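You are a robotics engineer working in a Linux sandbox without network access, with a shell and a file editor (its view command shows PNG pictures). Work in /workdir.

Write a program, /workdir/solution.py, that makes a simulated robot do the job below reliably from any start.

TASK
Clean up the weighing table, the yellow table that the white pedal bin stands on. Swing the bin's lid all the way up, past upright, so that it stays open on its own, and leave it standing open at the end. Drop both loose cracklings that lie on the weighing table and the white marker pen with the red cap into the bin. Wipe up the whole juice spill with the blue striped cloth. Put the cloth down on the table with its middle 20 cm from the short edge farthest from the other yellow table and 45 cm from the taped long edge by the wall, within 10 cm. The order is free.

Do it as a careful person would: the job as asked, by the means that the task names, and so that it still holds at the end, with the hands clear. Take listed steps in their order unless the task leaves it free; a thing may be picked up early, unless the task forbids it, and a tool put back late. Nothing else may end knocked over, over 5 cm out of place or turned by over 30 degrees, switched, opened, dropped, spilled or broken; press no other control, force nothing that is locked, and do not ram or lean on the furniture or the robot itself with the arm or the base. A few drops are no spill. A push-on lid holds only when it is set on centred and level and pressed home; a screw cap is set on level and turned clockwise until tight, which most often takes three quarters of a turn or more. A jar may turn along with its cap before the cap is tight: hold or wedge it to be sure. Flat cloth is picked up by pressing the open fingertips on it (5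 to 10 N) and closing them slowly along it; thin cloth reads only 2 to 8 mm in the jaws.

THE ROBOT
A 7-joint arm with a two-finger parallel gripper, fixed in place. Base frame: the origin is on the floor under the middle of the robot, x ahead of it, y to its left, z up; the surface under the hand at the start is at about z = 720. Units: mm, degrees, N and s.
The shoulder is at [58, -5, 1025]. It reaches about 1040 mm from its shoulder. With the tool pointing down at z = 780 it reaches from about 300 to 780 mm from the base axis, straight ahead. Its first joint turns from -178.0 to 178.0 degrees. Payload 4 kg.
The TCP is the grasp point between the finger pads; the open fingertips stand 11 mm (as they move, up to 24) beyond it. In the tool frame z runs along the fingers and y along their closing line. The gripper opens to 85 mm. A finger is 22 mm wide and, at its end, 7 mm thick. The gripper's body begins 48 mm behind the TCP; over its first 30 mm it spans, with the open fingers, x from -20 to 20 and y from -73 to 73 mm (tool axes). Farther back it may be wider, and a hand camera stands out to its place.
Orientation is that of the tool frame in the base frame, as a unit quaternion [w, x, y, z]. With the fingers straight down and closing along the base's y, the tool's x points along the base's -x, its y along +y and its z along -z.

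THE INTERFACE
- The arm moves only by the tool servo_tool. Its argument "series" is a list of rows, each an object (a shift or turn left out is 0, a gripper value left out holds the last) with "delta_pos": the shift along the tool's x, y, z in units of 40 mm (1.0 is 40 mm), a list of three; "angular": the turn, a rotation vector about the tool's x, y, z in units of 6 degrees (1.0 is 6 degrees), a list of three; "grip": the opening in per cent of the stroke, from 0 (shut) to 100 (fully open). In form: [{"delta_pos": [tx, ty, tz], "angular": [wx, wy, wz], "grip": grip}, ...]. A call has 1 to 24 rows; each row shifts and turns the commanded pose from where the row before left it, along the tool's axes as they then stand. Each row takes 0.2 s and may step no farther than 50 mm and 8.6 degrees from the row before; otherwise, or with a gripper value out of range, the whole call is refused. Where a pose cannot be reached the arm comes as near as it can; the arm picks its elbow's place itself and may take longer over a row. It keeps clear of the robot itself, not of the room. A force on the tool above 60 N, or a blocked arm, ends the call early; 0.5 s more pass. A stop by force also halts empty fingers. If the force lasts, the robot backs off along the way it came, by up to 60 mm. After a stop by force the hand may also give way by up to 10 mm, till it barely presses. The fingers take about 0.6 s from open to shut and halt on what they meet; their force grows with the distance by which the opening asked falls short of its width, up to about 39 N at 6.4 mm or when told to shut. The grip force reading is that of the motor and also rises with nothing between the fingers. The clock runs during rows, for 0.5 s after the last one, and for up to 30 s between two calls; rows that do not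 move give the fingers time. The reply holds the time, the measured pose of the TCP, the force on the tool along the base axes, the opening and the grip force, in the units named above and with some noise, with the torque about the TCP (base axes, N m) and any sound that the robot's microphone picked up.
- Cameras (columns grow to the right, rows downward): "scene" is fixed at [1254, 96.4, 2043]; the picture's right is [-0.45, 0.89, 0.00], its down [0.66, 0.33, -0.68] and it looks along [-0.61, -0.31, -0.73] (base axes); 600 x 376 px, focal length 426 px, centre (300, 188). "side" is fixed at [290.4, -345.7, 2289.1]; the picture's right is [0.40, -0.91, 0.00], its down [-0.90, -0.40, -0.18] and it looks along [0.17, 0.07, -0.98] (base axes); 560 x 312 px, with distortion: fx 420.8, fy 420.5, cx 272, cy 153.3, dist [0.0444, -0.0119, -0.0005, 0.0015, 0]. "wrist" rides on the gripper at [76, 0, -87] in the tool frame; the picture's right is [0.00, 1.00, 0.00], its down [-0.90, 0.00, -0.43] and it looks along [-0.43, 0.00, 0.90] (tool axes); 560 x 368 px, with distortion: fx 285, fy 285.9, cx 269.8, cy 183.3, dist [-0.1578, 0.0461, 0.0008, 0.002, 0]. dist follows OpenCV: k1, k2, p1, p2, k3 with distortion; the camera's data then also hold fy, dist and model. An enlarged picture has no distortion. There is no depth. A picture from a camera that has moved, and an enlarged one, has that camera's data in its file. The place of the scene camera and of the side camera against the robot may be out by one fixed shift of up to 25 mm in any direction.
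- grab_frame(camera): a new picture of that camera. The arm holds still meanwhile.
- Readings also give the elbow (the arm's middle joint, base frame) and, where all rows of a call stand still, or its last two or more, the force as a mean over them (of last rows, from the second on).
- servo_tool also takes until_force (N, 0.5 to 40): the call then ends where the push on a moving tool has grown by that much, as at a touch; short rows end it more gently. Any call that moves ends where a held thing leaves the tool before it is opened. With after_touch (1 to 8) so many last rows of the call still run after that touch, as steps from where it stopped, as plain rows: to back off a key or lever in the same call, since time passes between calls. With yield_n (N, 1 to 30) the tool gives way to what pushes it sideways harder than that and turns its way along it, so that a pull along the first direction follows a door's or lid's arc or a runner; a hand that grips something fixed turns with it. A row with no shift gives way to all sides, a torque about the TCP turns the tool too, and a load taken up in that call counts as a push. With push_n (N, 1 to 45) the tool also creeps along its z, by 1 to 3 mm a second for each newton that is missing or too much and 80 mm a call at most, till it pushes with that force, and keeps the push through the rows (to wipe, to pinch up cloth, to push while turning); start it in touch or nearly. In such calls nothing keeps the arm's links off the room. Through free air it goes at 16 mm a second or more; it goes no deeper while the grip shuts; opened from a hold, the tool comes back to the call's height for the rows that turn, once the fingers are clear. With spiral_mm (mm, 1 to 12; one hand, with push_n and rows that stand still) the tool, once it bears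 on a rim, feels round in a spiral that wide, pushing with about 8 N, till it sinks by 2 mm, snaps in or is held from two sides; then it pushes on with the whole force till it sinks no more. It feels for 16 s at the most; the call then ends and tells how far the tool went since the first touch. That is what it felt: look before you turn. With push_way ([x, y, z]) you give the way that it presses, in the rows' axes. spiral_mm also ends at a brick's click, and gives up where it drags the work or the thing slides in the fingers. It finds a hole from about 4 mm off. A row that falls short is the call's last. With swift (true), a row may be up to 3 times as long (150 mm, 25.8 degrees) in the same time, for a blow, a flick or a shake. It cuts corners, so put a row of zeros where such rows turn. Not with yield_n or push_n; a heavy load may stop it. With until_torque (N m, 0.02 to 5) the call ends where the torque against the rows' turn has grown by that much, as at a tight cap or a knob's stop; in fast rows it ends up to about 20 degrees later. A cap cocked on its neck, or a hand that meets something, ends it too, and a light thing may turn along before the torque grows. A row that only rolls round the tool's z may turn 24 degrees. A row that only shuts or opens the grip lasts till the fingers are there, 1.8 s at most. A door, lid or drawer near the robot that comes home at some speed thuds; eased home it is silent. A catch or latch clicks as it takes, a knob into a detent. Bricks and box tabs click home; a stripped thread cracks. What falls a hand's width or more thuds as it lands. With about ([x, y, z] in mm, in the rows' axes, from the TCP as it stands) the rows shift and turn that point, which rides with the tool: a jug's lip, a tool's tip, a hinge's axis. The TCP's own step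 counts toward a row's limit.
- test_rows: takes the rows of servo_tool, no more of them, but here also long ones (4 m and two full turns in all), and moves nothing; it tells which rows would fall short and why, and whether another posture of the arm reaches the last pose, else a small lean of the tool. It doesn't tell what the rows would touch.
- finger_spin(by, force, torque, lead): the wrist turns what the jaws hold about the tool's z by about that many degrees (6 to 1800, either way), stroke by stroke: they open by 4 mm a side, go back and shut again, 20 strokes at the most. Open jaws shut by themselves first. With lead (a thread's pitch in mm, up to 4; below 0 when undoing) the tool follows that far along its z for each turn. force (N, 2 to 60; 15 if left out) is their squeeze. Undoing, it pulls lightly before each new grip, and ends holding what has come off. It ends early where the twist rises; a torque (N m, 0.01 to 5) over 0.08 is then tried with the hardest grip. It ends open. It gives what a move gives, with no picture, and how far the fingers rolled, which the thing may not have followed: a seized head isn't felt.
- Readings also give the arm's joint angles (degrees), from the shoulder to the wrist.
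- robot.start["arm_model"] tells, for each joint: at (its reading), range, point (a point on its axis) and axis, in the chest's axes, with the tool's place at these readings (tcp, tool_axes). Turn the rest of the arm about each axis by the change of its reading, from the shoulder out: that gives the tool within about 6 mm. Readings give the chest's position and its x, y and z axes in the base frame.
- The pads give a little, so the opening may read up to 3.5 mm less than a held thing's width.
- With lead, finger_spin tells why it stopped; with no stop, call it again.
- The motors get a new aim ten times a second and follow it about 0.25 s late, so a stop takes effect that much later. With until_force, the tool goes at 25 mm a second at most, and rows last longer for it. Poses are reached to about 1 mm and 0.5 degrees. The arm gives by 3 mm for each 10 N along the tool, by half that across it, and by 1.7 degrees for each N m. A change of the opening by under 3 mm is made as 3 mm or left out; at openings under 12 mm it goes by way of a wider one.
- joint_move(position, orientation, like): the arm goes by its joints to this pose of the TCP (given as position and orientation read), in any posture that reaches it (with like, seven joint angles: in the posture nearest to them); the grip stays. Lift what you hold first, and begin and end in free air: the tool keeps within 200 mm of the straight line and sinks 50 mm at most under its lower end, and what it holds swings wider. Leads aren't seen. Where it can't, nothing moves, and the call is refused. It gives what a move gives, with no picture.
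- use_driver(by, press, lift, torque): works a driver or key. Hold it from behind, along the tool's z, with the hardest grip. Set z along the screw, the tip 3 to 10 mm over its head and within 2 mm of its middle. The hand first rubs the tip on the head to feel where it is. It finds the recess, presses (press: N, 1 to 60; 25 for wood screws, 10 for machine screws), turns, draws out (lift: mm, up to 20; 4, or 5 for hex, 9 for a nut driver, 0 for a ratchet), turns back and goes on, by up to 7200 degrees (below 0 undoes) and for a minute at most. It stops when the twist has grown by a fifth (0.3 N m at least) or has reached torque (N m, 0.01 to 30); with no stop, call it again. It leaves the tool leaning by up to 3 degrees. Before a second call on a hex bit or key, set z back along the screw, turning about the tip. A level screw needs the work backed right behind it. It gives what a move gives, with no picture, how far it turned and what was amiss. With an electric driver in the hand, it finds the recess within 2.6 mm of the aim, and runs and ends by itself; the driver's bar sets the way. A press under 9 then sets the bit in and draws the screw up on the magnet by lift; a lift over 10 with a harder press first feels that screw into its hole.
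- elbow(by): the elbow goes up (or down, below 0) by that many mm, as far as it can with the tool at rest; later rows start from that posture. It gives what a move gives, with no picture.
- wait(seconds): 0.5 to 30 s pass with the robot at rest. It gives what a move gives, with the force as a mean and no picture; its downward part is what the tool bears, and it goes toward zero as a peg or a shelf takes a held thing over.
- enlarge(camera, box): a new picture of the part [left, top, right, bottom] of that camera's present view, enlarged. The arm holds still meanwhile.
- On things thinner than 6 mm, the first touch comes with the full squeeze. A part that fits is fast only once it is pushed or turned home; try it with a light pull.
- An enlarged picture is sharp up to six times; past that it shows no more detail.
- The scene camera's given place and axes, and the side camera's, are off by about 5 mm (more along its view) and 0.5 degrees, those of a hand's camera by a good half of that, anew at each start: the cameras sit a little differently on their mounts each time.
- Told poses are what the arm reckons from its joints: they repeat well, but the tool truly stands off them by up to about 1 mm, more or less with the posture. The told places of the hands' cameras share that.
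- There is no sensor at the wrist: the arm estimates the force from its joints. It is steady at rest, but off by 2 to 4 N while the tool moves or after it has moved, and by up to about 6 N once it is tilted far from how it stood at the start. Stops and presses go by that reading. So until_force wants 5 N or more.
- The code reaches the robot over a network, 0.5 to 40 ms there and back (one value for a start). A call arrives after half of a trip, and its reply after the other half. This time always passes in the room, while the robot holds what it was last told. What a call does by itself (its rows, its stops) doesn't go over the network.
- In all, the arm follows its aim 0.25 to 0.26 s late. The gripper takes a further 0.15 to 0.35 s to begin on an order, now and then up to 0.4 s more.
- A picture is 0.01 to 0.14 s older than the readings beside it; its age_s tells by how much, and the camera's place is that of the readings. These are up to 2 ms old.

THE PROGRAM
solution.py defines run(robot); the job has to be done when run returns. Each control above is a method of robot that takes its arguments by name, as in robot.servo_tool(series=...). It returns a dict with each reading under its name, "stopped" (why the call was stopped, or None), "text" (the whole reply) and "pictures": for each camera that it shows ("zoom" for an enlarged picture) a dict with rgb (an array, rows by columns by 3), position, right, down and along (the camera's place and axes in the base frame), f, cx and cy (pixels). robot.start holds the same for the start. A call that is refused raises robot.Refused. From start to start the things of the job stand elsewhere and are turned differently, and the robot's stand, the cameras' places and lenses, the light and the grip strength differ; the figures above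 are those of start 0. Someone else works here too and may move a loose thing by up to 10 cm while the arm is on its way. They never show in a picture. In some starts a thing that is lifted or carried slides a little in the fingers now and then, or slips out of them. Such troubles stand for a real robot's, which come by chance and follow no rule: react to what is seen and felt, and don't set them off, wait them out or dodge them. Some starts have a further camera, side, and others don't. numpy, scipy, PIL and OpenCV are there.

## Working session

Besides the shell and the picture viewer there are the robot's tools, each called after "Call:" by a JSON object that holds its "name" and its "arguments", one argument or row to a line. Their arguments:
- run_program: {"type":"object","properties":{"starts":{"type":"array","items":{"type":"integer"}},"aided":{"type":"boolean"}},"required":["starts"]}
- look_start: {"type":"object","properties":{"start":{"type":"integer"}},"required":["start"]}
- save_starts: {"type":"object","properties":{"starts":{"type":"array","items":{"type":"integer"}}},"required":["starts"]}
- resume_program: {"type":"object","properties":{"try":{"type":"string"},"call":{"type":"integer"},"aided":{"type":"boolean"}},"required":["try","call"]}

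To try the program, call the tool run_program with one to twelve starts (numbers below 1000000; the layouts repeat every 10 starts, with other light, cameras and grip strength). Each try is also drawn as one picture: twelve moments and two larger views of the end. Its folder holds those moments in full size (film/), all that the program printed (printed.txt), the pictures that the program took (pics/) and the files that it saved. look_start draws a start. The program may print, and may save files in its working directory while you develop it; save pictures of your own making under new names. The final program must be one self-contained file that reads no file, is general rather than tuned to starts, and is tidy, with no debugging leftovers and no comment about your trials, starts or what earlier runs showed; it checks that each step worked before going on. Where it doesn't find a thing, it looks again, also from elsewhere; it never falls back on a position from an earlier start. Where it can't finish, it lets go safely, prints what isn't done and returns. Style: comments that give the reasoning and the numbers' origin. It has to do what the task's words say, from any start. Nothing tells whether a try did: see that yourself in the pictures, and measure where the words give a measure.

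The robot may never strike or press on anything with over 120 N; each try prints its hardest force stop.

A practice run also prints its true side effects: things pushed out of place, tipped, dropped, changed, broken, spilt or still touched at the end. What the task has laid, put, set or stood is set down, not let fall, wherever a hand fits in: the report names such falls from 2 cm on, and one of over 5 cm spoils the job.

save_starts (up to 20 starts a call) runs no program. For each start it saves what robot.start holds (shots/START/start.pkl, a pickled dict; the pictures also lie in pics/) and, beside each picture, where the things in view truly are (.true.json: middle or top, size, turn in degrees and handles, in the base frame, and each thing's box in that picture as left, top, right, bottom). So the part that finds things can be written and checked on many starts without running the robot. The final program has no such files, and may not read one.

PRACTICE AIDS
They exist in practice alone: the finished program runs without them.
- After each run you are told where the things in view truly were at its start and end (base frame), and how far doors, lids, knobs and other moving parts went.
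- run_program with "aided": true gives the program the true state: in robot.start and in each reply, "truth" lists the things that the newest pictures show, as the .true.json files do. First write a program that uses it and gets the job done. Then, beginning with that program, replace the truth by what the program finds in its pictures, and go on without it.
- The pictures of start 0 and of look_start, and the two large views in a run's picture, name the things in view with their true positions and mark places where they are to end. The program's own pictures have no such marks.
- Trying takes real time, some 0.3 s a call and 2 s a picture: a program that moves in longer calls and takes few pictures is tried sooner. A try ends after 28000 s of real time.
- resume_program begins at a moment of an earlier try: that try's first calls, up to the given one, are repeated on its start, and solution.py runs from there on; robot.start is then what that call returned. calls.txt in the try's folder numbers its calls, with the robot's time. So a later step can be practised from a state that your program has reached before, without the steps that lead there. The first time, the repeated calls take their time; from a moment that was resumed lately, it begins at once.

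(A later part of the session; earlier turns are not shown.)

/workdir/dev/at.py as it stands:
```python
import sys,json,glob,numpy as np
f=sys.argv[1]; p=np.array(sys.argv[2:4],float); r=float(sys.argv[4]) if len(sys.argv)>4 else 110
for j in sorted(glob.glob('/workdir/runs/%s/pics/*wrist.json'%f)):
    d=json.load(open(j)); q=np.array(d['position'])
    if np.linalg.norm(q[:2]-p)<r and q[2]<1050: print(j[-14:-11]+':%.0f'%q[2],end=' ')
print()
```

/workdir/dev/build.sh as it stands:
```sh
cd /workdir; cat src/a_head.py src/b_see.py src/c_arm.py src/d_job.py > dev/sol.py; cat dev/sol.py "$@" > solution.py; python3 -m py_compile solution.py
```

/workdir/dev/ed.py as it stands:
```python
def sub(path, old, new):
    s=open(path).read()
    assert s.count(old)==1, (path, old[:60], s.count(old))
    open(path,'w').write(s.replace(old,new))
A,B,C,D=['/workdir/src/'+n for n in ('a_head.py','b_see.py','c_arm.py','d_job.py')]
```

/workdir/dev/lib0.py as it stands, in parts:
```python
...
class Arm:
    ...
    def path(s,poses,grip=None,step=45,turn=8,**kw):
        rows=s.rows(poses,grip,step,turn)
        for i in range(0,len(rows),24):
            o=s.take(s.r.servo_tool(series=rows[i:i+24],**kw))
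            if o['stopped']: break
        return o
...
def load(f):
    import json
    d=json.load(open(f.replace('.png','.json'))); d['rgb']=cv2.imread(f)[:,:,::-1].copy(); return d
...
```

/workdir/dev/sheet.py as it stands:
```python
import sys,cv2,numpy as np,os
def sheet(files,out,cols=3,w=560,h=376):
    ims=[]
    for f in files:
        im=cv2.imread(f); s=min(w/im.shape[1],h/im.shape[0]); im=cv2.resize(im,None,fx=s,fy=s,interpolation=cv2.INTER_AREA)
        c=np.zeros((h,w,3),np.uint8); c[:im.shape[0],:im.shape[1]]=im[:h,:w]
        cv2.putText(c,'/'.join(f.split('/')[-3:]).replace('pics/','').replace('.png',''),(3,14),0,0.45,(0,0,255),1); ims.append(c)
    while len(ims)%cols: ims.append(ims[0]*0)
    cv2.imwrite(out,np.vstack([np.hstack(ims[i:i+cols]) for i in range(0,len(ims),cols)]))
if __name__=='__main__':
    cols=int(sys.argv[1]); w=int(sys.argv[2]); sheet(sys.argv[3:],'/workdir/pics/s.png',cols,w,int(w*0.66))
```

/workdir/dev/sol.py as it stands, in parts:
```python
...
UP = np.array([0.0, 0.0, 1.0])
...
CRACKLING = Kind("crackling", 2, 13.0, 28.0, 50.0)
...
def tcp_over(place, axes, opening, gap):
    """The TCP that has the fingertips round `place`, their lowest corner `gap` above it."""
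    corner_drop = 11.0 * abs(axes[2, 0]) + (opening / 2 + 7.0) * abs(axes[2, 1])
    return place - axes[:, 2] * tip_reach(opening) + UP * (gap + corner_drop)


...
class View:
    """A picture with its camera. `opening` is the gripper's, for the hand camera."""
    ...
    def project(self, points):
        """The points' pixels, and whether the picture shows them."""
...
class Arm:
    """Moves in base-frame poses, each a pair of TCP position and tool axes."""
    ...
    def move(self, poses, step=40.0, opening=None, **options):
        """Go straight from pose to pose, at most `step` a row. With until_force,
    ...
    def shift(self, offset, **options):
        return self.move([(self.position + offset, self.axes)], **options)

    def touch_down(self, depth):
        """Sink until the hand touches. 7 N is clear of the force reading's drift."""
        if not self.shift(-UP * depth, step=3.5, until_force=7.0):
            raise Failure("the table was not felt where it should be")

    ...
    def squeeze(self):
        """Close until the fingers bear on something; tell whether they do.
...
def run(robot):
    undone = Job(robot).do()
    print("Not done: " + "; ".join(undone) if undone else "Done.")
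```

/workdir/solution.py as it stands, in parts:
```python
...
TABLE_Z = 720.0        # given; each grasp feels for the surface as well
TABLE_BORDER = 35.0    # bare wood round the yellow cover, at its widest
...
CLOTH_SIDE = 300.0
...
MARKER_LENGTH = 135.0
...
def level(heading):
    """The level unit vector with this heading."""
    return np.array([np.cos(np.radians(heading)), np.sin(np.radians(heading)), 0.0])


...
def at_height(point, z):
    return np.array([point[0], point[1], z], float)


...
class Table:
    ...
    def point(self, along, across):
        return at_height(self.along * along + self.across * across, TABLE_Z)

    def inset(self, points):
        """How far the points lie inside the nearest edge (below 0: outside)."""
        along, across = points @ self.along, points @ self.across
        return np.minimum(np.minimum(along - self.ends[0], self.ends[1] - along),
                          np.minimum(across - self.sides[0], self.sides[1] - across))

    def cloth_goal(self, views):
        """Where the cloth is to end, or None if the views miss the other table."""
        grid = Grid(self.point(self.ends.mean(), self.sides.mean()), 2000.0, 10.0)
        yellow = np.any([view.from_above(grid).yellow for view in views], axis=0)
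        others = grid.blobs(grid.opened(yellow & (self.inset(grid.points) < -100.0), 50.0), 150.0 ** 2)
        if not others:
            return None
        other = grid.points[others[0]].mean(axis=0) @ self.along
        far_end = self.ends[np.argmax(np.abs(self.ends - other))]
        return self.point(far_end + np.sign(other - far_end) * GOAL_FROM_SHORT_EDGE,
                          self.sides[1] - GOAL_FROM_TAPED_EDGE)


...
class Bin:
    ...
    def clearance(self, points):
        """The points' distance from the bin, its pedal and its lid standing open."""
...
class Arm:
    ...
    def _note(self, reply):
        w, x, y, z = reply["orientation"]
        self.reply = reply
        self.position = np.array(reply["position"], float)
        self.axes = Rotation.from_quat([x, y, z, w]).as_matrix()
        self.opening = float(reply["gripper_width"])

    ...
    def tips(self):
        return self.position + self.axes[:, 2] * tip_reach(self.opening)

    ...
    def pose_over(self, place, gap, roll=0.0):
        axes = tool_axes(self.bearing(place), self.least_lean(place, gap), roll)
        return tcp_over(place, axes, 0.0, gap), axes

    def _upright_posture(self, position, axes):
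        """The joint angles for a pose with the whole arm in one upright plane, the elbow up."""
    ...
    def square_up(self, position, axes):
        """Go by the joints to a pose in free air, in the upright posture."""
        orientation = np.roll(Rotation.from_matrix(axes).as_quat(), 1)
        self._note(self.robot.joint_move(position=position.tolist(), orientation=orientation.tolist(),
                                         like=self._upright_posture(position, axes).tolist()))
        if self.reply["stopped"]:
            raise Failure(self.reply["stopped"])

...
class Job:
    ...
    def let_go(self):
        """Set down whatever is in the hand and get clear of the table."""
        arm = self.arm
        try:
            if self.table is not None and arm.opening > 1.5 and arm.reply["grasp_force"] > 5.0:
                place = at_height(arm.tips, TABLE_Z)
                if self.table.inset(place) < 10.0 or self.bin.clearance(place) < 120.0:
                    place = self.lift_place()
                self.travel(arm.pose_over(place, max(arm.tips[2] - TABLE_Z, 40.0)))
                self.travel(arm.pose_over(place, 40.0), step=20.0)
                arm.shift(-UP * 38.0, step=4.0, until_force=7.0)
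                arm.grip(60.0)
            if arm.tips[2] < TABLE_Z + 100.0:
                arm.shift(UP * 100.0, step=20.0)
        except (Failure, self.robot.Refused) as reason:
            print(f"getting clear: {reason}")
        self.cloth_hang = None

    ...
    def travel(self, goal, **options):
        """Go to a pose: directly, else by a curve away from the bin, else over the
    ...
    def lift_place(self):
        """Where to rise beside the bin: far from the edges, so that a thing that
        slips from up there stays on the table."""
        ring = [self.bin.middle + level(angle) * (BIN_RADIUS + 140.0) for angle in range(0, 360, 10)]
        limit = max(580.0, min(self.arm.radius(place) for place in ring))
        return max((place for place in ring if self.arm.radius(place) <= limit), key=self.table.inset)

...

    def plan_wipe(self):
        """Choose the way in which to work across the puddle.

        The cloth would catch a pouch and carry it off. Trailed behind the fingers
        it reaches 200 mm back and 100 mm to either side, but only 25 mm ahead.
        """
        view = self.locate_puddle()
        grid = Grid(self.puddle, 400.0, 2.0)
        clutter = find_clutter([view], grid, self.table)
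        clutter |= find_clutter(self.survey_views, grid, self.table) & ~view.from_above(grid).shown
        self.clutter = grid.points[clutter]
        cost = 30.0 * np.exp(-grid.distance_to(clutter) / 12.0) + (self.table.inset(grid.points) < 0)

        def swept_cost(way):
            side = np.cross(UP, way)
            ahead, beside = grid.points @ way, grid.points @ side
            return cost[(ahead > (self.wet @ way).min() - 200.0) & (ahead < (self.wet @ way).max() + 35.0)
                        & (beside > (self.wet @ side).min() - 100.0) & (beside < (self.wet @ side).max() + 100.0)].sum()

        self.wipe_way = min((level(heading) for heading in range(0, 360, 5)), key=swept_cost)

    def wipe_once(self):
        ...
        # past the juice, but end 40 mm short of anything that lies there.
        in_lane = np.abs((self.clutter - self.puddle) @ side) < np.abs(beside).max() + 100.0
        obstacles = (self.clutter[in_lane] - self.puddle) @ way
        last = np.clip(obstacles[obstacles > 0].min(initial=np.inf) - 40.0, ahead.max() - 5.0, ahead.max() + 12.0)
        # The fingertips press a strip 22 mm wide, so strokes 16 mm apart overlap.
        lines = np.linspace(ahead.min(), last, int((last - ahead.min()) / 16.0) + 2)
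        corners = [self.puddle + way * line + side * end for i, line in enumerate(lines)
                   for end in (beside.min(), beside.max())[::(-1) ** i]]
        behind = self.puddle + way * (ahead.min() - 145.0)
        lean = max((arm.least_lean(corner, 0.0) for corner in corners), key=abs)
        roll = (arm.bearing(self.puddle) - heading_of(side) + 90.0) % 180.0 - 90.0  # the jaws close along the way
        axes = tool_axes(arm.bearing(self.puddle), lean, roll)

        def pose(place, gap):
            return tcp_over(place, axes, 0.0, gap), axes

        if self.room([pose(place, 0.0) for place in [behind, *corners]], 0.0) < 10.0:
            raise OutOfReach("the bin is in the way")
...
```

```bash
cd /workdir && python3 - <<'EOF'
exec(open('dev/ed.py').read())
sub(C,'''        """Go by the joints to a pose in free air, in the upright posture."""
        orientation = np.roll(Rotation.from_matrix(axes).as_quat(), 1)
        self._note(self.robot.joint_move(position=position.tolist(), orientation=orientation.tolist(),
                                         like=self._upright_posture(position, axes).tolist()))
''','''        """Go by the joints to a pose in free air, in the upright posture if the arm
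        finds a way to that: its stand may leave no room for the elbow there."""
        pose = {"position": position.tolist(), "orientation": np.roll(Rotation.from_matrix(axes).as_quat(), 1).tolist()}
        try:
            self._note(self.robot.joint_move(**pose, like=self._upright_posture(position, axes).tolist()))
        except self.robot.Refused:
            self._note(self.robot.joint_move(**pose))
''')
sub(B,'''    def cloth_goal(self, views):''','''    def nearest(self, point, inset):
        """The nearest place that lies at least this far inside all edges."""
        return self.point(np.clip(point @ self.along, self.ends[0] + inset, self.ends[1] - inset),
                          np.clip(point @ self.across, self.sides[0] + inset, self.sides[1] - inset))

    def cloth_goal(self, views):''')
sub(D,'''        """Set down whatever is in the hand and get clear of the table."""''','''        """Set down whatever is in the hand where it cannot slide off the table, and get clear."""''')
sub(D,'''                place = at_height(arm.tips, TABLE_Z)
                if self.table.inset(place) < 10.0 or self.bin.clearance(place) < 120.0:
                    place = self.lift_place()
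                self.travel(arm.pose_over(place, max(arm.tips[2] - TABLE_Z, 40.0)))
''','''                place = self.table.nearest(arm.tips, CLOTH_SIDE / 2 if self.cloth_hang else MARKER_LENGTH / 2)
                if self.bin.clearance(place) < 120.0:
                    place = self.lift_place()
                self.travel(arm.pose_over(place, max(arm.tips[2] - TABLE_Z, self.cloth_hang or 40.0)))
''')
sub(D,'''    def plan_wipe(self):''','''    def behind_puddle(self, way):
        """Where the cloth is lowered and lifted: half its side short of the juice."""
        return self.puddle + way * (((self.wet - self.puddle) @ way).min() - 145.0)

    def plan_wipe(self):''')
sub(D,'''        self.wipe_way = min((level(heading) for heading in range(0, 360, 5)), key=swept_cost)
''','''        ways = [level(heading) for heading in range(0, 360, 5)]
        self.wipe_way = min((way for way in ways if self.table.inset(self.behind_puddle(way)) > TABLE_BORDER),
                            key=swept_cost)
''')
sub(D,'''        behind = self.puddle + way * (ahead.min() - 145.0)
''','''        behind = self.behind_puddle(way)
''')
sub(D,'lowered and lifted: half its side short','lowered and lifted: about half its side short')
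EOF
sh dev/build.sh; awk 'length>120' solution.py
python3 dev/sheet.py 5 330 $(for s in 50 51 52 53 54 55 56 57 58; do ls runs/030_start$s/pics/*zoom*.png | tail -1; done) $(ls runs/030_start54/pics/*wrist.png | tail -2 | head -1); python3 dev/at.py 030_start54 550 -470 160
```

```text
(no output)
```

View /workdir/pics/s.png

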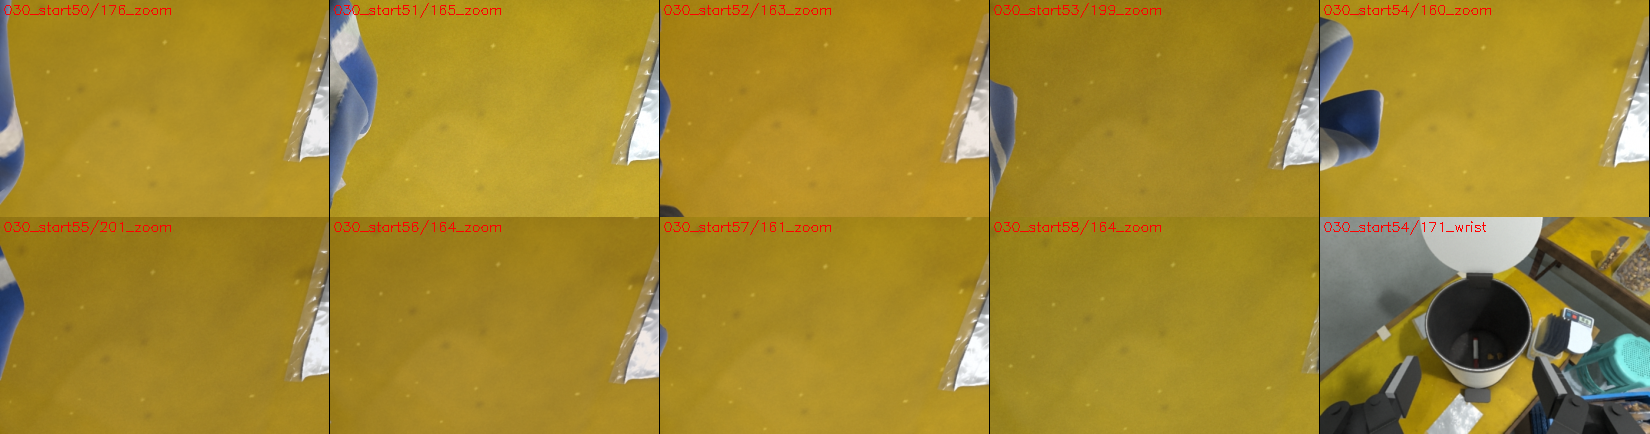

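```bash
cd /workdir && cat > dev/binview.py <<'EOF'
import sys,glob,json,numpy as np,cv2
BIN={0:(600,-470),1:(550,-520),2:(550,-470),4:(550,-470),8:(550,-470),5:(500,-470),7:(500,-470),9:(500,-470),3:(21,-686),6:(21,-686)}
sys.path.insert(0,'/workdir/dev'); import sol
tiles=[]
for f in sys.argv[1:]:
    b=np.array([*BIN[int(f.split('start')[1])%10],745.])
    got=[]
    for p in sorted(glob.glob('/workdir/runs/%s/pics/*wrist.png'%f)):
        d=json.load(open(p[:-4]+'.json'))
        if np.linalg.norm(np.array(d['position'][:2])-b[:2])<230: got.append((p,d))
    for p,d in got[-2:]:
        d['rgb']=cv2.imread(p); v=sol.View(d); px=v.project(b[None])[0][0].astype(int)
        im=cv2.copyMakeBorder(d['rgb'],70,70,70,70,0)[px[1]:px[1]+140,px[0]:px[0]+140]
        im=cv2.resize((255*(im/255.)**0.6).astype(np.uint8),(330,330),interpolation=cv2.INTER_CUBIC)
        cv2.putText(im,f+'/'+p.split('/')[-1][:3],(2,14),0,0.5,(0,0,255)); tiles.append(im)
while len(tiles)%4 and len(tiles)>4: tiles.append(tiles[0]*0)
cv2.imwrite('/workdir/pics/s.png',np.vstack([np.hstack(tiles[i:i+4]) for i in range(0,len(tiles),4)]))
EOF
python3 dev/binview.py 030_start54; sh dev/build.sh dev/trace.py
```

```text
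(no output)
```

View /workdir/pics/s.png

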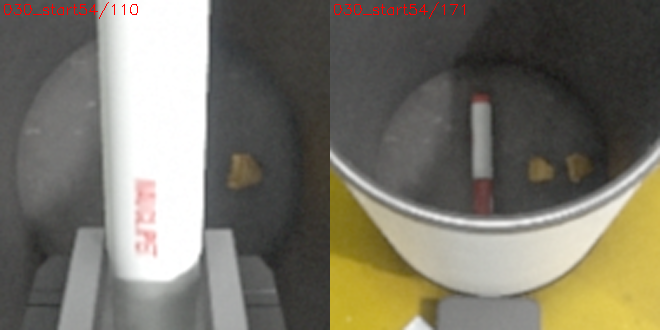

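Call:
{"name": "save_starts", "arguments": {
  "starts": [2000,2001,2002,2003,2004,2005,2006,2007,2008,2009,2015,2017,2019,2025,2027,2029,2035,2037,2039,2013]
}}

```text
shots/2000: start.pkl, pics/000_scene.true.json, pics/000_wrist.true.json, pics/000_side.true.json
shots/2001: start.pkl, pics/000_scene.true.json, pics/000_wrist.true.json, pics/000_side.true.json
shots/2002: start.pkl, pics/000_scene.true.json, pics/000_wrist.true.json, pics/000_side.true.json
shots/2003: start.pkl, pics/000_scene.true.json, pics/000_wrist.true.json, pics/000_side.true.json
shots/2004: start.pkl, pics/000_scene.true.json, pics/000_wrist.true.json, pics/000_side.true.json
shots/2005: start.pkl, pics/000_scene.true.json, pics/000_wrist.true.json, pics/000_side.true.json
shots/2006: start.pkl, pics/000_scene.true.json, pics/000_wrist.true.json, pics/000_side.true.json
shots/2007: start.pkl, pics/000_scene.true.json, pics/000_wrist.true.json, pics/000_side.true.json
shots/2008: start.pkl, pics/000_scene.true.json, pics/000_wrist.true.json, pics/000_side.true.json
shots/2009: start.pkl, pics/000_scene.true.json, pics/000_wrist.true.json, pics/000_side.true.json
shots/2015: start.pkl, pics/000_scene.true.json, pics/000_wrist.true.json, pics/000_side.true.json
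shots/2017: start.pkl, pics/000_scene.true.json, pics/000_wrist.true.json, pics/000_side.true.json
shots/2019: start.pkl, pics/000_scene.true.json, pics/000_wrist.true.json, pics/000_side.true.json
shots/2025: start.pkl, pics/000_scene.true.json, pics/000_wrist.true.json, pics/000_side.true.json
shots/2027: start.pkl, pics/000_scene.true.json, pics/000_wrist.true.json, pics/000_side.true.json
shots/2029: start.pkl, pics/000_scene.true.json, pics/000_wrist.true.json, pics/000_side.true.json
shots/2035: start.pkl, pics/000_scene.true.json, pics/000_wrist.true.json, pics/000_side.true.json
shots/2037: start.pkl, pics/000_scene.true.json, pics/000_wrist.true.json, pics/000_side.true.json
shots/2039: start.pkl, pics/000_scene.true.json, pics/000_wrist.true.json, pics/000_side.true.json
shots/2013: start.pkl, pics/000_scene.true.json, pics/000_wrist.true.json, pics/000_side.true.json
```

```bash
cd /workdir && python3 - <<'EOF'
import pickle,glob,sys,numpy as np,cv2
sys.path.insert(0,'dev'); import sol
tiles=[]
for s in [2000,2001,2002,2003,2004,2005,2006,2007,2008,2009,2015,2017,2019,2025,2027,2029,2035,2037,2039,2013]:
    st=pickle.load(open('shots/%d/start.pkl'%s,'rb'))
    print(s,st['position'],st['joint angles'],st['arm_model']['point'][1],st['chest position'])
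    v=sol.View(st['pictures']['scene']); px=v.project(np.array([[0.,0,850]]))[0][0].astype(int)
    im=cv2.copyMakeBorder(np.array(v.rgb)[...,::-1].copy(),300,300,300,300,0)[px[1]+190:px[1]+410,px[0]+190:px[0]+410].copy()
    cv2.putText(im,str(s),(2,14),0,0.5,(0,0,255)); tiles.append(im)
tiles.append(tiles[0]*0)
cv2.imwrite('pics/s.png',np.vstack([np.hstack(tiles[i:i+7]) for i in range(0,21,7)]))
EOF
```

```text
2000 [488.7, 87.7, 1129.8] [-20.0, 24.2, -52.2, 69.5, 18.9, 94.8, 152.0] [58.2, -5.1, 0.0] [0.1, 0.0, 1024.6]
2001 [372.7, 14.4, 1129.5] [-117.9, -39.6, -61.0, 90.1, -35.9, 107.9, -128.9] [55.2, 2.5, 0.0] [0.1, 0.0, 1024.9]
2002 [492.9, 67.8, 1129.4] [-23.9, 25.1, -55.0, 69.4, 20.3, 95.1, 153.5] [57.8, -4.9, 0.0] [-0.0, -0.0, 1025.0]
2003 [371.0, -45.8, 1129.3] [-75.3, 28.9, -104.6, 89.7, 28.1, 97.2, 152.6] [54.8, -1.4, 0.0] [-0.0, -0.1, 1024.9]
2004 [492.9, 67.9, 1130.1] [-23.8, 25.0, -54.9, 69.3, 20.3, 95.2, 153.5] [57.8, -4.9, 0.0] [-0.1, 0.1, 1024.8]
2005 [372.0, 26.5, 1129.2] [6.3, -0.2, 1.7, 91.5, 0.0, 88.8, 175.3] [60.6, -5.3, 0.0] [0.0, 0.0, 1024.9]
2006 [369.8, -53.0, 1129.4] [-75.7, 30.1, -105.7, 89.7, 29.2, 98.0, 152.2] [54.8, -1.3, 0.0] [-0.0, 0.0, 1024.8]
2007 [371.5, 32.8, 1129.6] [-56.6, 35.5, -110.7, 90.0, 33.8, 101.8, 129.6] [55.5, -3.0, 0.0] [0.2, -0.0, 1024.8]
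2008 [487.0, 95.6, 1129.2] [-17.9, 23.6, -50.0, 69.6, 17.9, 94.5, 151.8] [58.3, -5.1, 0.0] [0.1, -0.0, 1024.7]
2009 [373.3, 15.0, 1129.0] [-117.9, -39.7, -61.0, 90.1, -36.0, 107.9, -128.9] [55.2, 2.5, 0.0] [-0.1, 0.1, 1024.6]
2015 [372.1, 26.2, 1128.9] [6.3, -0.1, 1.7, 91.5, 0.0, 88.7, 175.3] [60.6, -5.3, 0.0] [0.0, -0.1, 1024.6]
2017 [371.4, 32.6, 1129.4] [-56.6, 35.6, -110.7, 90.0, 33.8, 101.9, 129.5] [55.5, -3.0, 0.0] [0.1, -0.0, 1024.8]
2019 [373.1, 14.5, 1129.3] [-117.9, -39.6, -60.9, 90.1, -35.9, 107.8, -129.0] [55.2, 2.5, 0.0] [0.1, 0.0, 1024.9]
2025 [371.9, 26.7, 1129.4] [6.3, -0.2, 1.6, 91.4, 0.1, 88.8, 175.3] [60.6, -5.3, 0.0] [0.0, 0.1, 1025.0]
2027 [371.0, 32.2, 1129.5] [-56.6, 35.5, -110.6, 89.9, 33.7, 102.0, 129.5] [55.5, -3.0, 0.0] [-0.1, -0.2, 1024.6]
2029 [373.0, 14.6, 1129.4] [-117.9, -39.6, -61.0, 90.1, -35.9, 107.9, -128.9] [55.2, 2.5, 0.0] [0.1, 0.1, 1024.8]
2035 [372.1, 26.5, 1128.9] [6.3, -0.2, 1.5, 91.5, 0.1, 88.7, 175.3] [60.6, -5.3, 0.0] [0.1, 0.0, 1024.8]
2037 [371.5, 31.4, 1129.2] [-56.7, 35.5, -110.7, 90.0, 33.9, 101.9, 129.3] [55.5, -3.0, 0.0] [0.1, -0.1, 1024.7]
2039 [372.9, 14.5, 1129.3] [-117.9, -39.6, -61.0, 90.1, -35.9, 107.9, -128.9] [55.2, 2.5, 0.0] [-0.0, 0.1, 1024.9]
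2013 [370.9, -45.6, 1129.7] [-75.3, 28.8, -104.6, 89.7, 28.1, 97.2, 152.6] [54.8, -1.4, 0.0] [0.0, 0.0, 1024.8]
```

View /workdir/pics/s.png

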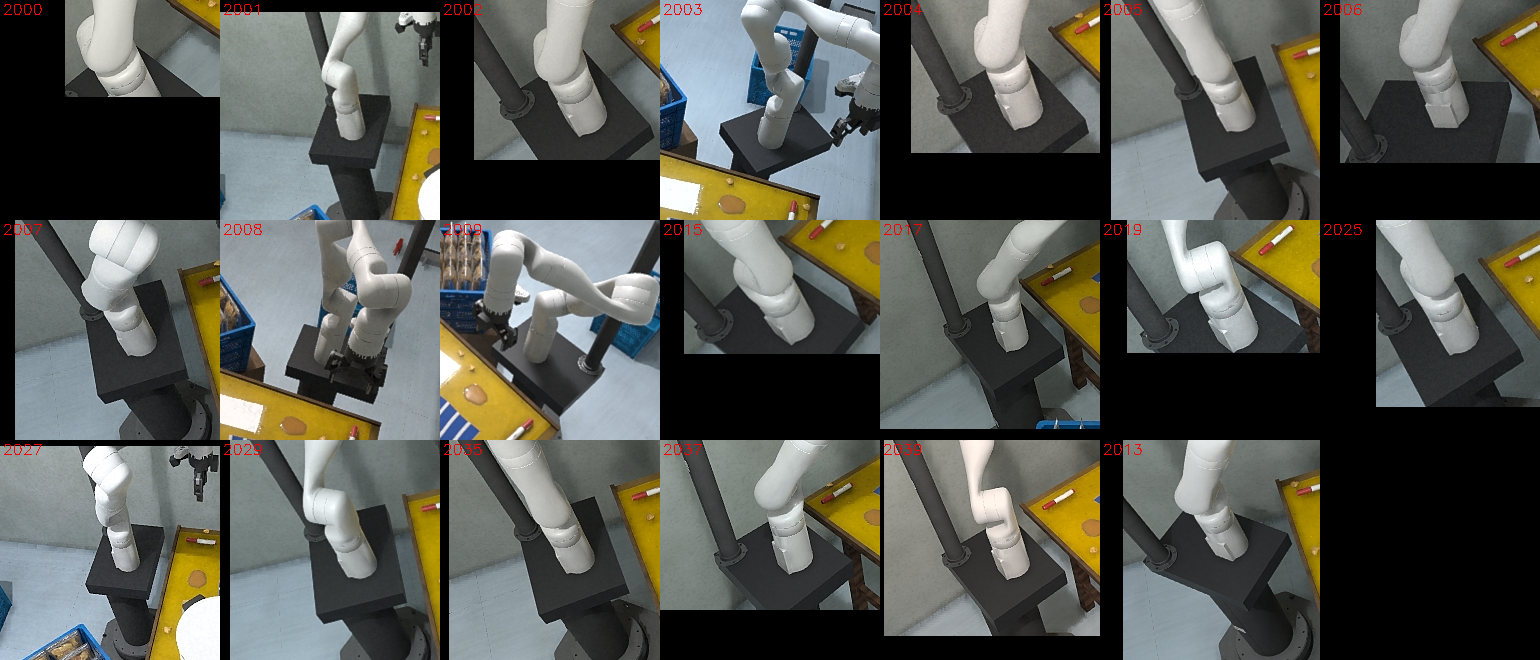

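Call:
{"name": "run_program", "arguments": {
  "starts": [59]
}}

```text
start 59: the program ran to its end; ended at 289 s after 157 calls; force stops 0; side effects: none; picture: runs/034_start59/film.png
truly, at the start (base frame, mm): pedal bin lid middle [499.0, -469.0, 1083.0], turned to -0.0 degrees (shut 0.0, open 94.0); pork crackling middle [285.0, -117.0, 727.0], turned 162.0 degrees; pedal bin middle [500.0, -470.0, 892.0], turned -135.0 degrees; pork crackling middle [275.0, -186.0, 726.0], turned 142.0 degrees; marker pen middle [340.0, 170.0, 729.0], turned -180.0 degrees; dish cloth middle [599.0, -49.0, 721.0], its own corners [[775.0, -185.0, 721.0], [735.0, 116.0, 721.0], [433.0, 81.0, 721.0], [473.0, -219.0, 721.0]], 100% lying open; weighing table top [630.0, -300.0, 720.0], turned 90.0 degrees
truly, at the end (base frame, mm): pedal bin lid middle [605.0, -575.0, 1194.0], turned to 94.0 degrees (shut 0.0, open 94.0); pork crackling middle [469.0, -561.0, 749.0], turned 65.0 degrees; pedal bin middle [500.0, -470.0, 892.0], turned -135.0 degrees; pork crackling middle [547.0, -390.0, 750.0], turned -156.0 degrees; marker pen middle [501.0, -477.0, 753.0], turned 143.0 degrees; dish cloth middle [491.0, 24.0, 736.0], its own corners [[494.0, 26.0, 721.0], [571.0, 77.0, 727.0], [458.0, 93.0, 721.0], [464.0, -8.0, 721.0]], 21% lying open; weighing table top [630.0, -300.0, 720.0], turned 90.0 degrees
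truly, parts that move: pedal bin lid turns from 0 (shut) to 94 (open) degrees: -0 at the start, -0 to 94 on the way, 94 at the end; pedal turns from 0 (shut) to 6 (open) degrees: -0 at the start, -0 to -0 on the way, -0 at the end
Done.
```

```bash
cd /workdir && cut -c1-190 runs/033_start59/trace.txt | grep -v squeeze | head -60
```

```text
cut: runs/033_start59/trace.txt: No such file or directory
```

```bash
cd /workdir && ls -d runs/03*; cut -c1-190 runs/034_start59/trace.txt | grep -v "squeeze\|touch_down" | head -50
```

```text
runs/030_start50
runs/030_start51
runs/030_start52
runs/030_start53
runs/030_start54
runs/030_start55
runs/030_start56
runs/030_start57
runs/030_start58
runs/030_start59
runs/031_start59
runs/032_start59
runs/034_start59
  19.2 survey() -> None | tips [ 331.2 -367.9 1322.3] w 85.3 q [-50  -5   3  72   1  73   0] goal None bin [ 495.1 -472.6  720. ] hints ['([ 283.  -119.9  720. ],[ 270.4 -192.5  720. ])', '(
  19.2 find_goal() -> None | tips [ 331.2 -367.9 1322.3] w 85.3 q [-50  -5   3  72   1  73   0] F 0
  33.0 calibrate() -> None | tips [351.8 -34.4 864.8] w 85.3 q [-60  34 -74 127  44  52  41] [1.4 3.7 0. ]
  35.2 elbow [-60  34 -74 127  44  52  41] -> [-33  17 -32 128  15  38  74] z 1375 -> 1428 moved 0.7 None
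  42.2 measure_bin() -> None | tips [ 370.7 -337.3 1265.7] w 85.3 q [-51  -7  -3  85  -1  62   1] [ 498.9 -471.2  720. ] 134.0
  62.3 check_lid() -> None | tips [ 397.2 -360.  1270.2] w 0.0 q [-46 -11   1  94   0  45   0] F 26
  62.3 open_lid() -> None | tips [ 397.2 -360.  1270.2] w 0.0 q [-46 -11   1  94   0  45   0] F 26
  65.9 look_closely(crackling,[ 283.  -119.9  720. ]) -> (View,None,pts2104[ 284.5 -115.6  720. ]) | tips [ 283.3 -119.1  884.7] w 85.3 q [-37   7  -9 132   2  41  -2] F 0
  65.9 plan_grasp(crackling,View,None,pts2104[ 284.5 -115.6  720. ]) -> (h-61,[ 284.5 -115.6  720. ]) | tips [ 283.3 -119.1  884.7] w 85.3 q [-37   7  -9 132   2  41  -2] F 0
  82.0 pick(crackling,View,None,pts2104[ 284.5 -115.6  720. ]) -> None | tips [ 284.2 -115.7  765.7] w 23.8 q [-33  27  -3 138  -2  19 -29] F 18
  92.7 carry_to_bin() -> None | tips [ 498.4 -472.2 1153.7] w 23.8 q [-50  36  -6  35   4  91  -1] F 18
count crackling [0, 0] [np.int64(1), 0]
  97.5 bin_one(crackling) -> None | tips [ 495.  -468.9 1166.7] w 85.3 q [-49  35  -5  36   3  91  -1] F 0
 101.1 look_closely(crackling,[ 270.4 -192.5  720. ]) -> (View,None,pts2266[ 273.  -187.9  720. ]) | tips [ 270.5 -192.3  884.4] w 85.3 q [-50  11  -8 128   2  42  -2] F 0
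 101.1 plan_grasp(crackling,View,None,pts2266[ 273.  -187.9  720. ]) -> (h-43,[ 273.  -187.9  720. ]) | tips [ 270.5 -192.3  884.4] w 85.3 q [-50  11  -8 128   2  42  -2] F 0
 114.3 pick(crackling,View,None,pts2266[ 273.  -187.9  720. ]) -> None | tips [ 272.8 -187.9  765.3] w 26.6 q [-46  27  -5 136   8  17 -10] F 17
 124.7 carry_to_bin() -> None | tips [ 499.4 -471.2 1153.6] w 26.6 q [-49  35  -6  36   4  90  -1] F 16
count crackling [1, 0] [2, 0]
 129.1 bin_one(crackling) -> None | tips [ 496.1 -468.3 1165.8] w 85.3 q [-49  35  -5  36   3  90  -1] F 0
 134.5 look_closely(marker,[341.2 166.1 720. ]) -> (View,[-1.  0.  0.],pts6000[337.2 168.4 720. ]) | tips [343.9 165.5 883.2] w 85.3 q [  3  19 -34 120  15  45 -16] F 0
 134.5 plan_grasp(marker,View,[-1.  0.  0.],pts6000[337.2 168.4 720. ]) -> (h-0,[337.2 168.4 720. ]) | tips [343.9 165.5 883.2] w 85.3 q [  3  19 -34 120  15  45 -16] F 0
 148.3 pick(marker,View,[-1.  0.  0.],pts6000[337.2 168.4 720. ]) -> None | tips [336.8 168.3 764.6] w 16.6 q [ 20  31 -15 128  19  23 -51] F 20
 160.2 carry_to_bin() -> None | tips [ 500.6 -472.5 1153.5] w 16.6 q [-52  36 -13  35   9  91  -3] F 21
count marker [2, 0] [2, 1]
 165.1 bin_one(marker) -> None | tips [ 497.7 -469.2 1167.1] w 85.3 q [-51  36 -12  35   8  91  -3] F 0
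 168.7 plan_wipe() -> None | tips [ 399.3  -38.1 1160.8] w 85.3 q [-32   2 -27  82   1  93  -1] way -90 puddle [349.6 -28.7 720. ] n 2584
 170.5 locate_cloth() -> (Grid,arr) | tips [ 542.9  -43.5 1160. ] w 85.3 q [-28  15 -31  70   9  83  -7] [597.1 -44.5 720. ]
 189.8 pinch_cloth(Grid,arr) -> [595.7 -41.9 720. ] | tips [596.4 -43.  721. ] w 3.2 q [-17  54 -21  87  24  44 -18] F 32
 192.8 take_cloth() -> None | tips [594.5 -41.4 932.5] w 3.2 q [-19  38 -27  73  17  73 -12] F 32
 218.9 wipe_once() -> None | tips [348.4 159.7 935.1] w 3.2 q [  6  14 -26 110   4  61 -32] F 32
lead -44/-18 -43/-13 57/75
 218.9 juice_left() -> pts1483[319.9 -10.8 720. ] | tips [348.4 159.7 935.1] w 3.2 q [  6  14 -26 110   4  61 -32] F 32
 243.0 wipe_once() -> None | tips [350.4 163.8 936.3] w 3.2 q [ 11  14 -18 108   1  63 -29] F 32
lead -47/-41 -47/-41 58/84
 243.0 juice_left() -> [] | tips [350.4 163.8 936.3] w 3.2 q [ 11  14 -18 108   1  63 -29] F 32
 267.2 wipe_once() -> None | tips [348.  164.3 934.5] w 3.2 q [ 19  14  -8 109  -2  63 -27] F 32
lead -47/-45 -48/-44 58/82
 267.2 juice_left() -> [] | tips [348.  164.3 934.5] w 3.2 q [ 19  14  -8 109  -2  63 -27] F 32
 279.6 set_cloth_down([477.6  50.2 720. ]) -> None | tips [477.8  50.7 885.5] w 70.9 q [  4  25  -3 104   2  51  -1] F 0
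 281.8 locate_cloth() -> (Grid,arr) | tips [ 421.6   43.1 1160.3] w 85.3 q [ 3 -4 -3 89  0 80  1] [485.6  34.  720. ]
 281.8 put_cloth_down() -> None | tips [ 421.6   43.1 1160.3] w 85.3 q [ 3 -4 -3 89  0 80  1] F 0
 286.3 check_lid() -> None | tips [ 387.3 -352.4 1279.3] w 85.3 q [-21 -13  19  95  12  46 -10] F 0
 289.4 locate_cloth() -> (Grid,arr) | tips [ 430.8   29.6 1159.8] w 85.3 q [ 2 -3 -2 89  0 80  0] [486.1  34.4 720. ]
 289.4 put_cloth_down() -> None | tips [ 430.8   29.6 1159.8] w 85.3 q [ 2 -3 -2 89  0 80  0] F 0
```

```bash
cd /workdir && python3 - <<'EOF'
import glob,json,subprocess
fs=[]
for p in sorted(glob.glob('runs/030_start55/pics/*wrist.png')):
    d=json.load(open(p[:-4]+'.json'))
    if d['position'][2]<880: fs.append(p); print(p,d['position'],d['right'])
for p in sorted(glob.glob('runs/030_start50/pics/*wrist.png'))[:40]:
    d=json.load(open(p[:-4]+'.json'))
    if d['position'][2]<880 and len(fs)<9: fs.append(p); print(p,d['position'],d['right'])
subprocess.run(['python3','dev/sheet.py','3','480']+fs)
EOF
```

```text
runs/030_start55/pics/050_wrist.png [347.8, -180.1, 848.9] [0.3949, -0.9187, -0.0018]
runs/030_start55/pics/066_wrist.png [284.5, -285.4, 848.6] [-0.9954, -0.0963, 0.0019]
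runs/030_start55/pics/082_wrist.png [416.7, 167.0, 854.5] [0.002, -1.0, -0.0016]
runs/030_start55/pics/105_wrist.png [338.6, -255.7, 848.9] [-0.5968, -0.8023, 0.001]
runs/030_start55/pics/126_wrist.png [383.0, 98.3, 843.4] [0.2992, -0.9542, 0.0012]
runs/030_start55/pics/141_wrist.png [366.4, 13.6, 840.8] [-0.6771, -0.7359, -0.0018]
runs/030_start50/pics/049_wrist.png [442.4, 42.7, 848.8] [0.4924, -0.8704, -0.0023]
runs/030_start50/pics/067_wrist.png [374.1, 85.0, 848.9] [1.0, -0.011, -0.0024]
runs/030_start50/pics/090_wrist.png [516.8, 170.6, 854.9] [-0.0065, -1.0, -0.0004]
```

View /workdir/pics/s.png

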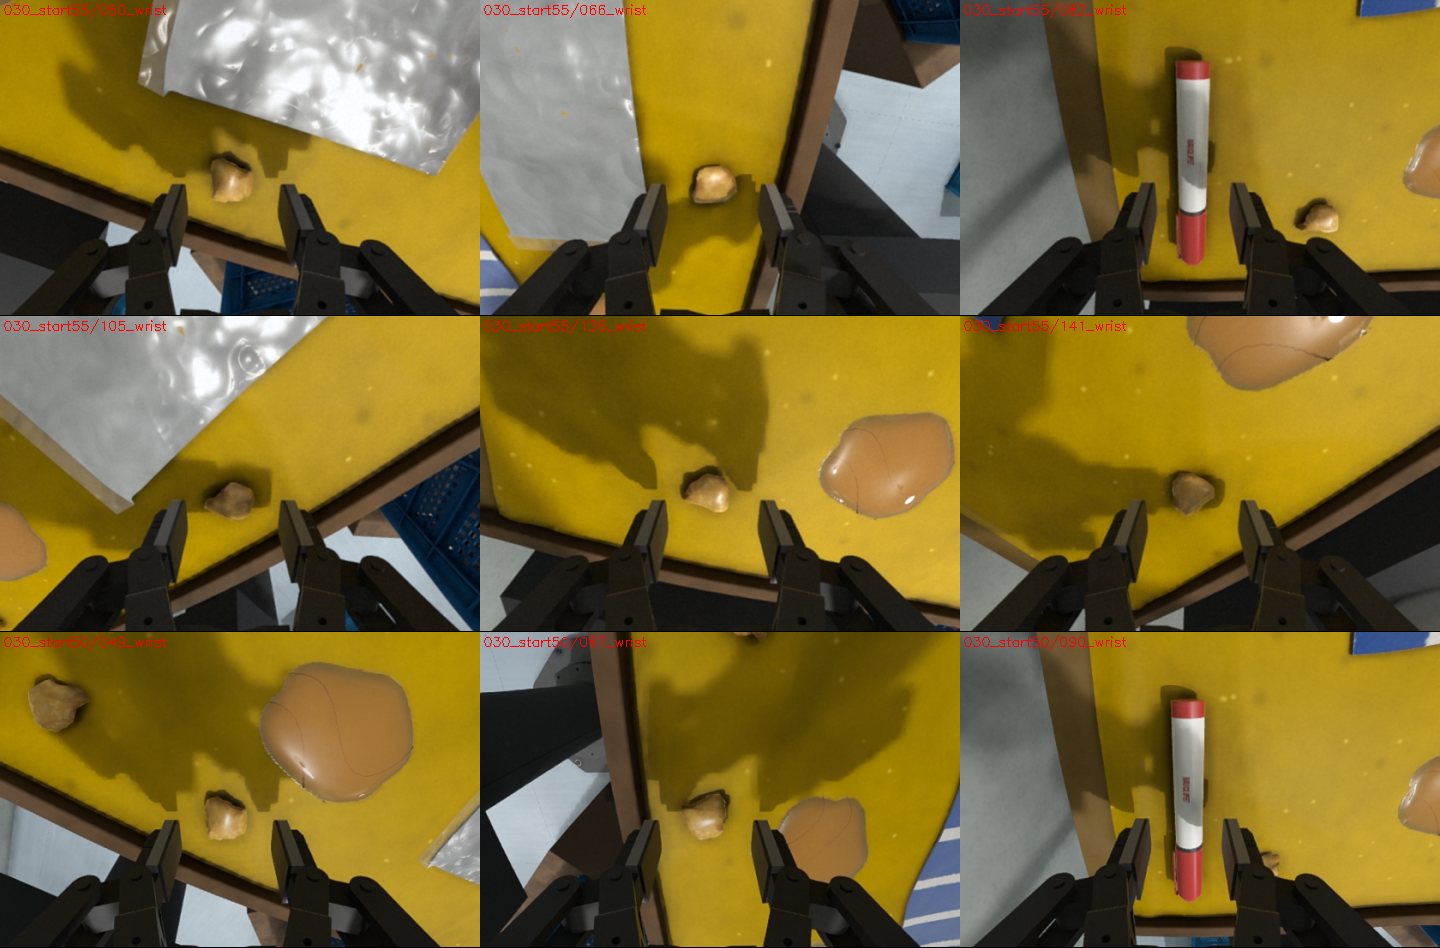

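```bash
cd /workdir && ls dev; sed -n '33,62p' runs/030_start55/calls.txt | tr '\n' ';'; echo; sed -n '33,52p' runs/030_start50/calls.txt | tr '\n' ';'; echo; sed -n '105,125p' runs/030_start55/calls.txt | tr '\n' ';'; grep -h "crush\|broken\|dent" runs/*/printed.txt | head -5
```

```text
at.py
binview.py
build.sh
close.pkl
collect.py
data.py
drops.py
e1.py
e10.py
e11.py
e2.py
e3.py
e4.py
e5.py
e6.py
e7.py
e8.py
e9.py
ed.py
exp1.py
exp2.py
feat.pkl
hard.pkl
lab.pkl
lab2.pkl
lib0.py
mk2.py
mk3.py
near.py
newf.py
newf_radial.py
nocloth.py
sheet.py
sol.py
solold.py
state.py
t1.py
t10.py
t11.py
t12.py
t13.py
t14.py
t15.py
t16.py
t17.py
t18.py
t19.py
t2.py
t20.py
t21.py
t22.py
t23.py
t24.py
t25.py
t26.py
t27.py
t28.py
t29.py
t3.py
t4.py
t5.py
t6.py
t7.py
t8.py
t9.py
tr.sh
trace.py
wb.py
x1.py
x2.py
33 62.5 s servo_tool;34 64.0 s wait;35 64.0 s grab_frame;36 67.0 s servo_tool;37 67.0 s grab_frame;38 69.8 s servo_tool;39 71.2 s servo_tool;40 71.2 s grab_frame;41 73.5 s servo_tool;42 74.2 s servo_tool;43 76.2 s servo_tool;44 77.3 s servo_tool;45 78.6 s servo_tool;46 80.2 s servo_tool;47 81.1 s servo_tool;48 82.8 s servo_tool;49 85.4 s servo_tool;50 85.4 s grab_frame;51 87.4 s servo_tool;52 88.8 s servo_tool;53 88.8 s grab_frame;54 91.0 s servo_tool;55 91.8 s servo_tool;56 93.9 s servo_tool;57 95.1 s servo_tool;58 96.4 s servo_tool;59 98.0 s servo_tool;60 98.9 s servo_tool;61 100.7 s servo_tool;62 104.8 s servo_tool;
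33 62.1 s servo_tool;34 63.6 s wait;35 63.6 s grab_frame;36 67.3 s servo_tool;37 67.3 s grab_frame;38 68.9 s servo_tool;39 70.2 s servo_tool;40 70.2 s grab_frame;41 72.4 s servo_tool;42 73.1 s servo_tool;43 75.2 s servo_tool;44 76.3 s servo_tool;45 77.4 s servo_tool;46 79.4 s servo_tool;47 80.7 s servo_tool;48 81.6 s servo_tool;49 83.4 s servo_tool;50 84.7 s servo_tool;51 84.7 s grab_frame;52 87.9 s servo_tool;
105 177.8 s servo_tool;106 179.6 s servo_tool;107 180.7 s servo_tool;108 182.0 s servo_tool;109 183.6 s servo_tool;110 184.6 s servo_tool;111 186.3 s servo_tool;112 187.7 s servo_tool;113 187.8 s grab_frame;114 190.6 s servo_tool;115 191.9 s servo_tool;116 191.9 s grab_frame;117 194.1 s servo_tool;118 194.9 s servo_tool;119 196.8 s servo_tool;120 197.9 s servo_tool;121 199.1 s servo_tool;122 200.2 s servo_tool;123 201.6 s servo_tool;124 202.9 s servo_tool;125 207.2 s servo_tool;
```

```bash
cd /workdir && cat > dev/e12.py <<'EOF'

np.set_printoptions(precision=1, suppress=True, linewidth=200)
def run(robot):
    arm=Arm(robot); arm.colour_gains=np.ones(3); kind=CRACKLING
    axes=arm.axes; place=at_height(arm.tips,TABLE_Z)
    def say(t): print(t,'tips %.1f'%(arm.tips[2]-720),'w',arm.opening,'asked %.1f'%arm.asked,'G',arm.reply['grasp_force'],'F',arm.reply['force'])
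    g=arm.grip
    def grip(*a,**k): g(*a,**k); say('grip')
    arm.grip=grip
    arm.touch_down(31.); say('touch')
    arm.move([(tcp_over(place, axes, kind.width - 3.0, GAP), axes)]); say('set')
    arm.grip(32.); arm.squeeze()
    robot.enlarge(camera='wrist',box=[200,180,340,290])
    for i in range(4):
        try: arm.shift(UP*(3,5,12,25)[i],step=12.); say('up')
        except Failure as e: print(e); say('up')
        if i in (0,3): robot.enlarge(camera='wrist',box=[200,180,340,290])
GAP=0.0
EOF
sh dev/build.sh dev/e12.py
```

```text
(no output)
```

Call:
{"name": "resume_program", "arguments": {
  "try": "030_start55",
  "call": 40
}}

```text
start 55: the program ran to its end; ended at 84 s after 13 calls; force stops 0; side effects: crackling is still touched; picture: runs/035_start55/film.png
truly, at the start (base frame, mm): pedal bin lid middle [499.0, -469.0, 1083.0], turned to -0.0 degrees (shut 0.0, open 94.0); pork crackling middle [304.0, 79.0, 727.0], turned 3.0 degrees; pedal bin middle [500.0, -470.0, 892.0], turned -135.0 degrees; pork crackling middle [276.0, -207.0, 726.0], turned -88.0 degrees; marker pen middle [340.0, 170.0, 729.0], turned -180.0 degrees; dish cloth middle [599.0, -49.0, 721.0], its own corners [[775.0, -185.0, 721.0], [735.0, 116.0, 721.0], [433.0, 81.0, 721.0], [473.0, -219.0, 721.0]], 100% lying open; weighing table top [630.0, -300.0, 720.0], turned 90.0 degrees
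truly, at the end (base frame, mm): pedal bin lid middle [605.0, -575.0, 1194.0], turned to 94.0 degrees (shut 0.0, open 94.0); pork crackling middle [304.0, 79.0, 727.0], turned 3.0 degrees; pedal bin middle [500.0, -470.0, 892.0], turned -135.0 degrees; pork crackling middle [276.0, -207.0, 771.0], turned -89.0 degrees; marker pen middle [340.0, 170.0, 729.0], turned -180.0 degrees; dish cloth middle [599.0, -49.0, 721.0], its own corners [[775.0, -185.0, 721.0], [735.0, 116.0, 721.0], [433.0, 81.0, 721.0], [473.0, -219.0, 721.0]], 100% lying open; weighing table top [630.0, -300.0, 720.0], turned 90.0 degrees; flat pouch middle [381.0, -235.0, 722.0]; pedal middle [394.0, -364.0, 759.0], turned to -0.0 degrees (shut 0.0, open 6.0); filled pouch middle [38.0, -517.0, 730.0], turned 47.0 degrees; filled pouch middle [-12.0, -472.0, 730.0], turned 46.0 degrees; filled pouch middle [-63.0, -425.0, 730.0], turned 45.0 degrees; filled pouch middle [87.0, -566.0, 730.0], turned 48.0 degrees; filled pouch middle [-44.0, -476.0, 601.0], turned 138.0 degrees; filled pouch middle [54.0, -568.0, 601.0], turned 137.0 degrees
truly, parts that move: pedal bin lid turns from 0 (shut) to 94 (open) degrees: -0 at the start, -0 to 94 on the way, 94 at the end; pedal turns from 0 (shut) to 6 (open) degrees: -0 at the start, -0 to -0 on the way, -0 at the end
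touch tips 0.3 w 50.1 asked 50.1 G 0.3 F [-0.1, 1.0, 0.2]
set tips 2.8 w 50.1 asked 50.1 G 0.0 F [0.0, 1.7, -1.3]
grip tips 0.3 w 32.1 asked 32.0 G 0.0 F [0.2, 1.7, -0.9]
grip tips 0.2 w 29.1 asked 28.7 G 0.2 F [0.0, 1.3, 0.0]
grip tips 0.3 w 26.1 asked 25.4 G 2.1 F [-0.4, 0.6, 0.5]
grip tips -0.1 w 25.2 asked 22.1 G 10.7 F [-0.3, 0.8, 0.1]
up tips 2.2 w 25.2 asked 22.1 G 10.7 F [0.1, 0.9, -1.2]
up tips 7.9 w 25.2 asked 22.1 G 11.1 F [1.3, 0.9, -0.8]
up tips 20.2 w 25.2 asked 22.1 G 10.9 F [-0.5, 0.5, -0.4]
up tips 45.1 w 25.2 asked 22.1 G 10.6 F [0.2, 1.1, -0.7]
```

```bash
cd /workdir && python3 dev/sheet.py 3 420 $(ls -d runs/* | tail -1)/pics/*zoom.png
```

```text
(no output)
```

View /workdir/pics/s.png

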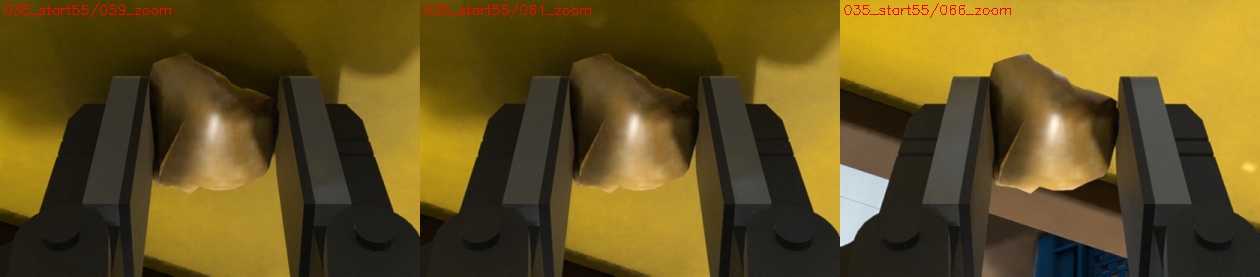

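```bash
cd /workdir && cat > dev/e13.py <<'EOF'

np.set_printoptions(precision=1, suppress=True, linewidth=200)
def run(robot):
    robot.start.setdefault('pictures',{})
    if 'wrist' not in robot.start['pictures']: robot.start['pictures']['wrist']=robot.grab_frame(camera='wrist')['pictures']['wrist']
    arm=Arm(robot)
    def say(t): print(t,'tips %.1f'%(arm.tips[2]-720),'w',arm.opening,'G',arm.reply['grasp_force'],'F',arm.reply['force'])
    say('start'); robot.enlarge(camera='wrist',box=[200,180,340,290])
    for d in (3,5,12,25):
        try: arm.shift(UP*d,step=12.); say('up')
        except Failure as e: print(e); say('up')
        robot.enlarge(camera='wrist',box=[200,180,340,290])
EOF
sh dev/build.sh dev/e13.py
```

```text
(no output)
```

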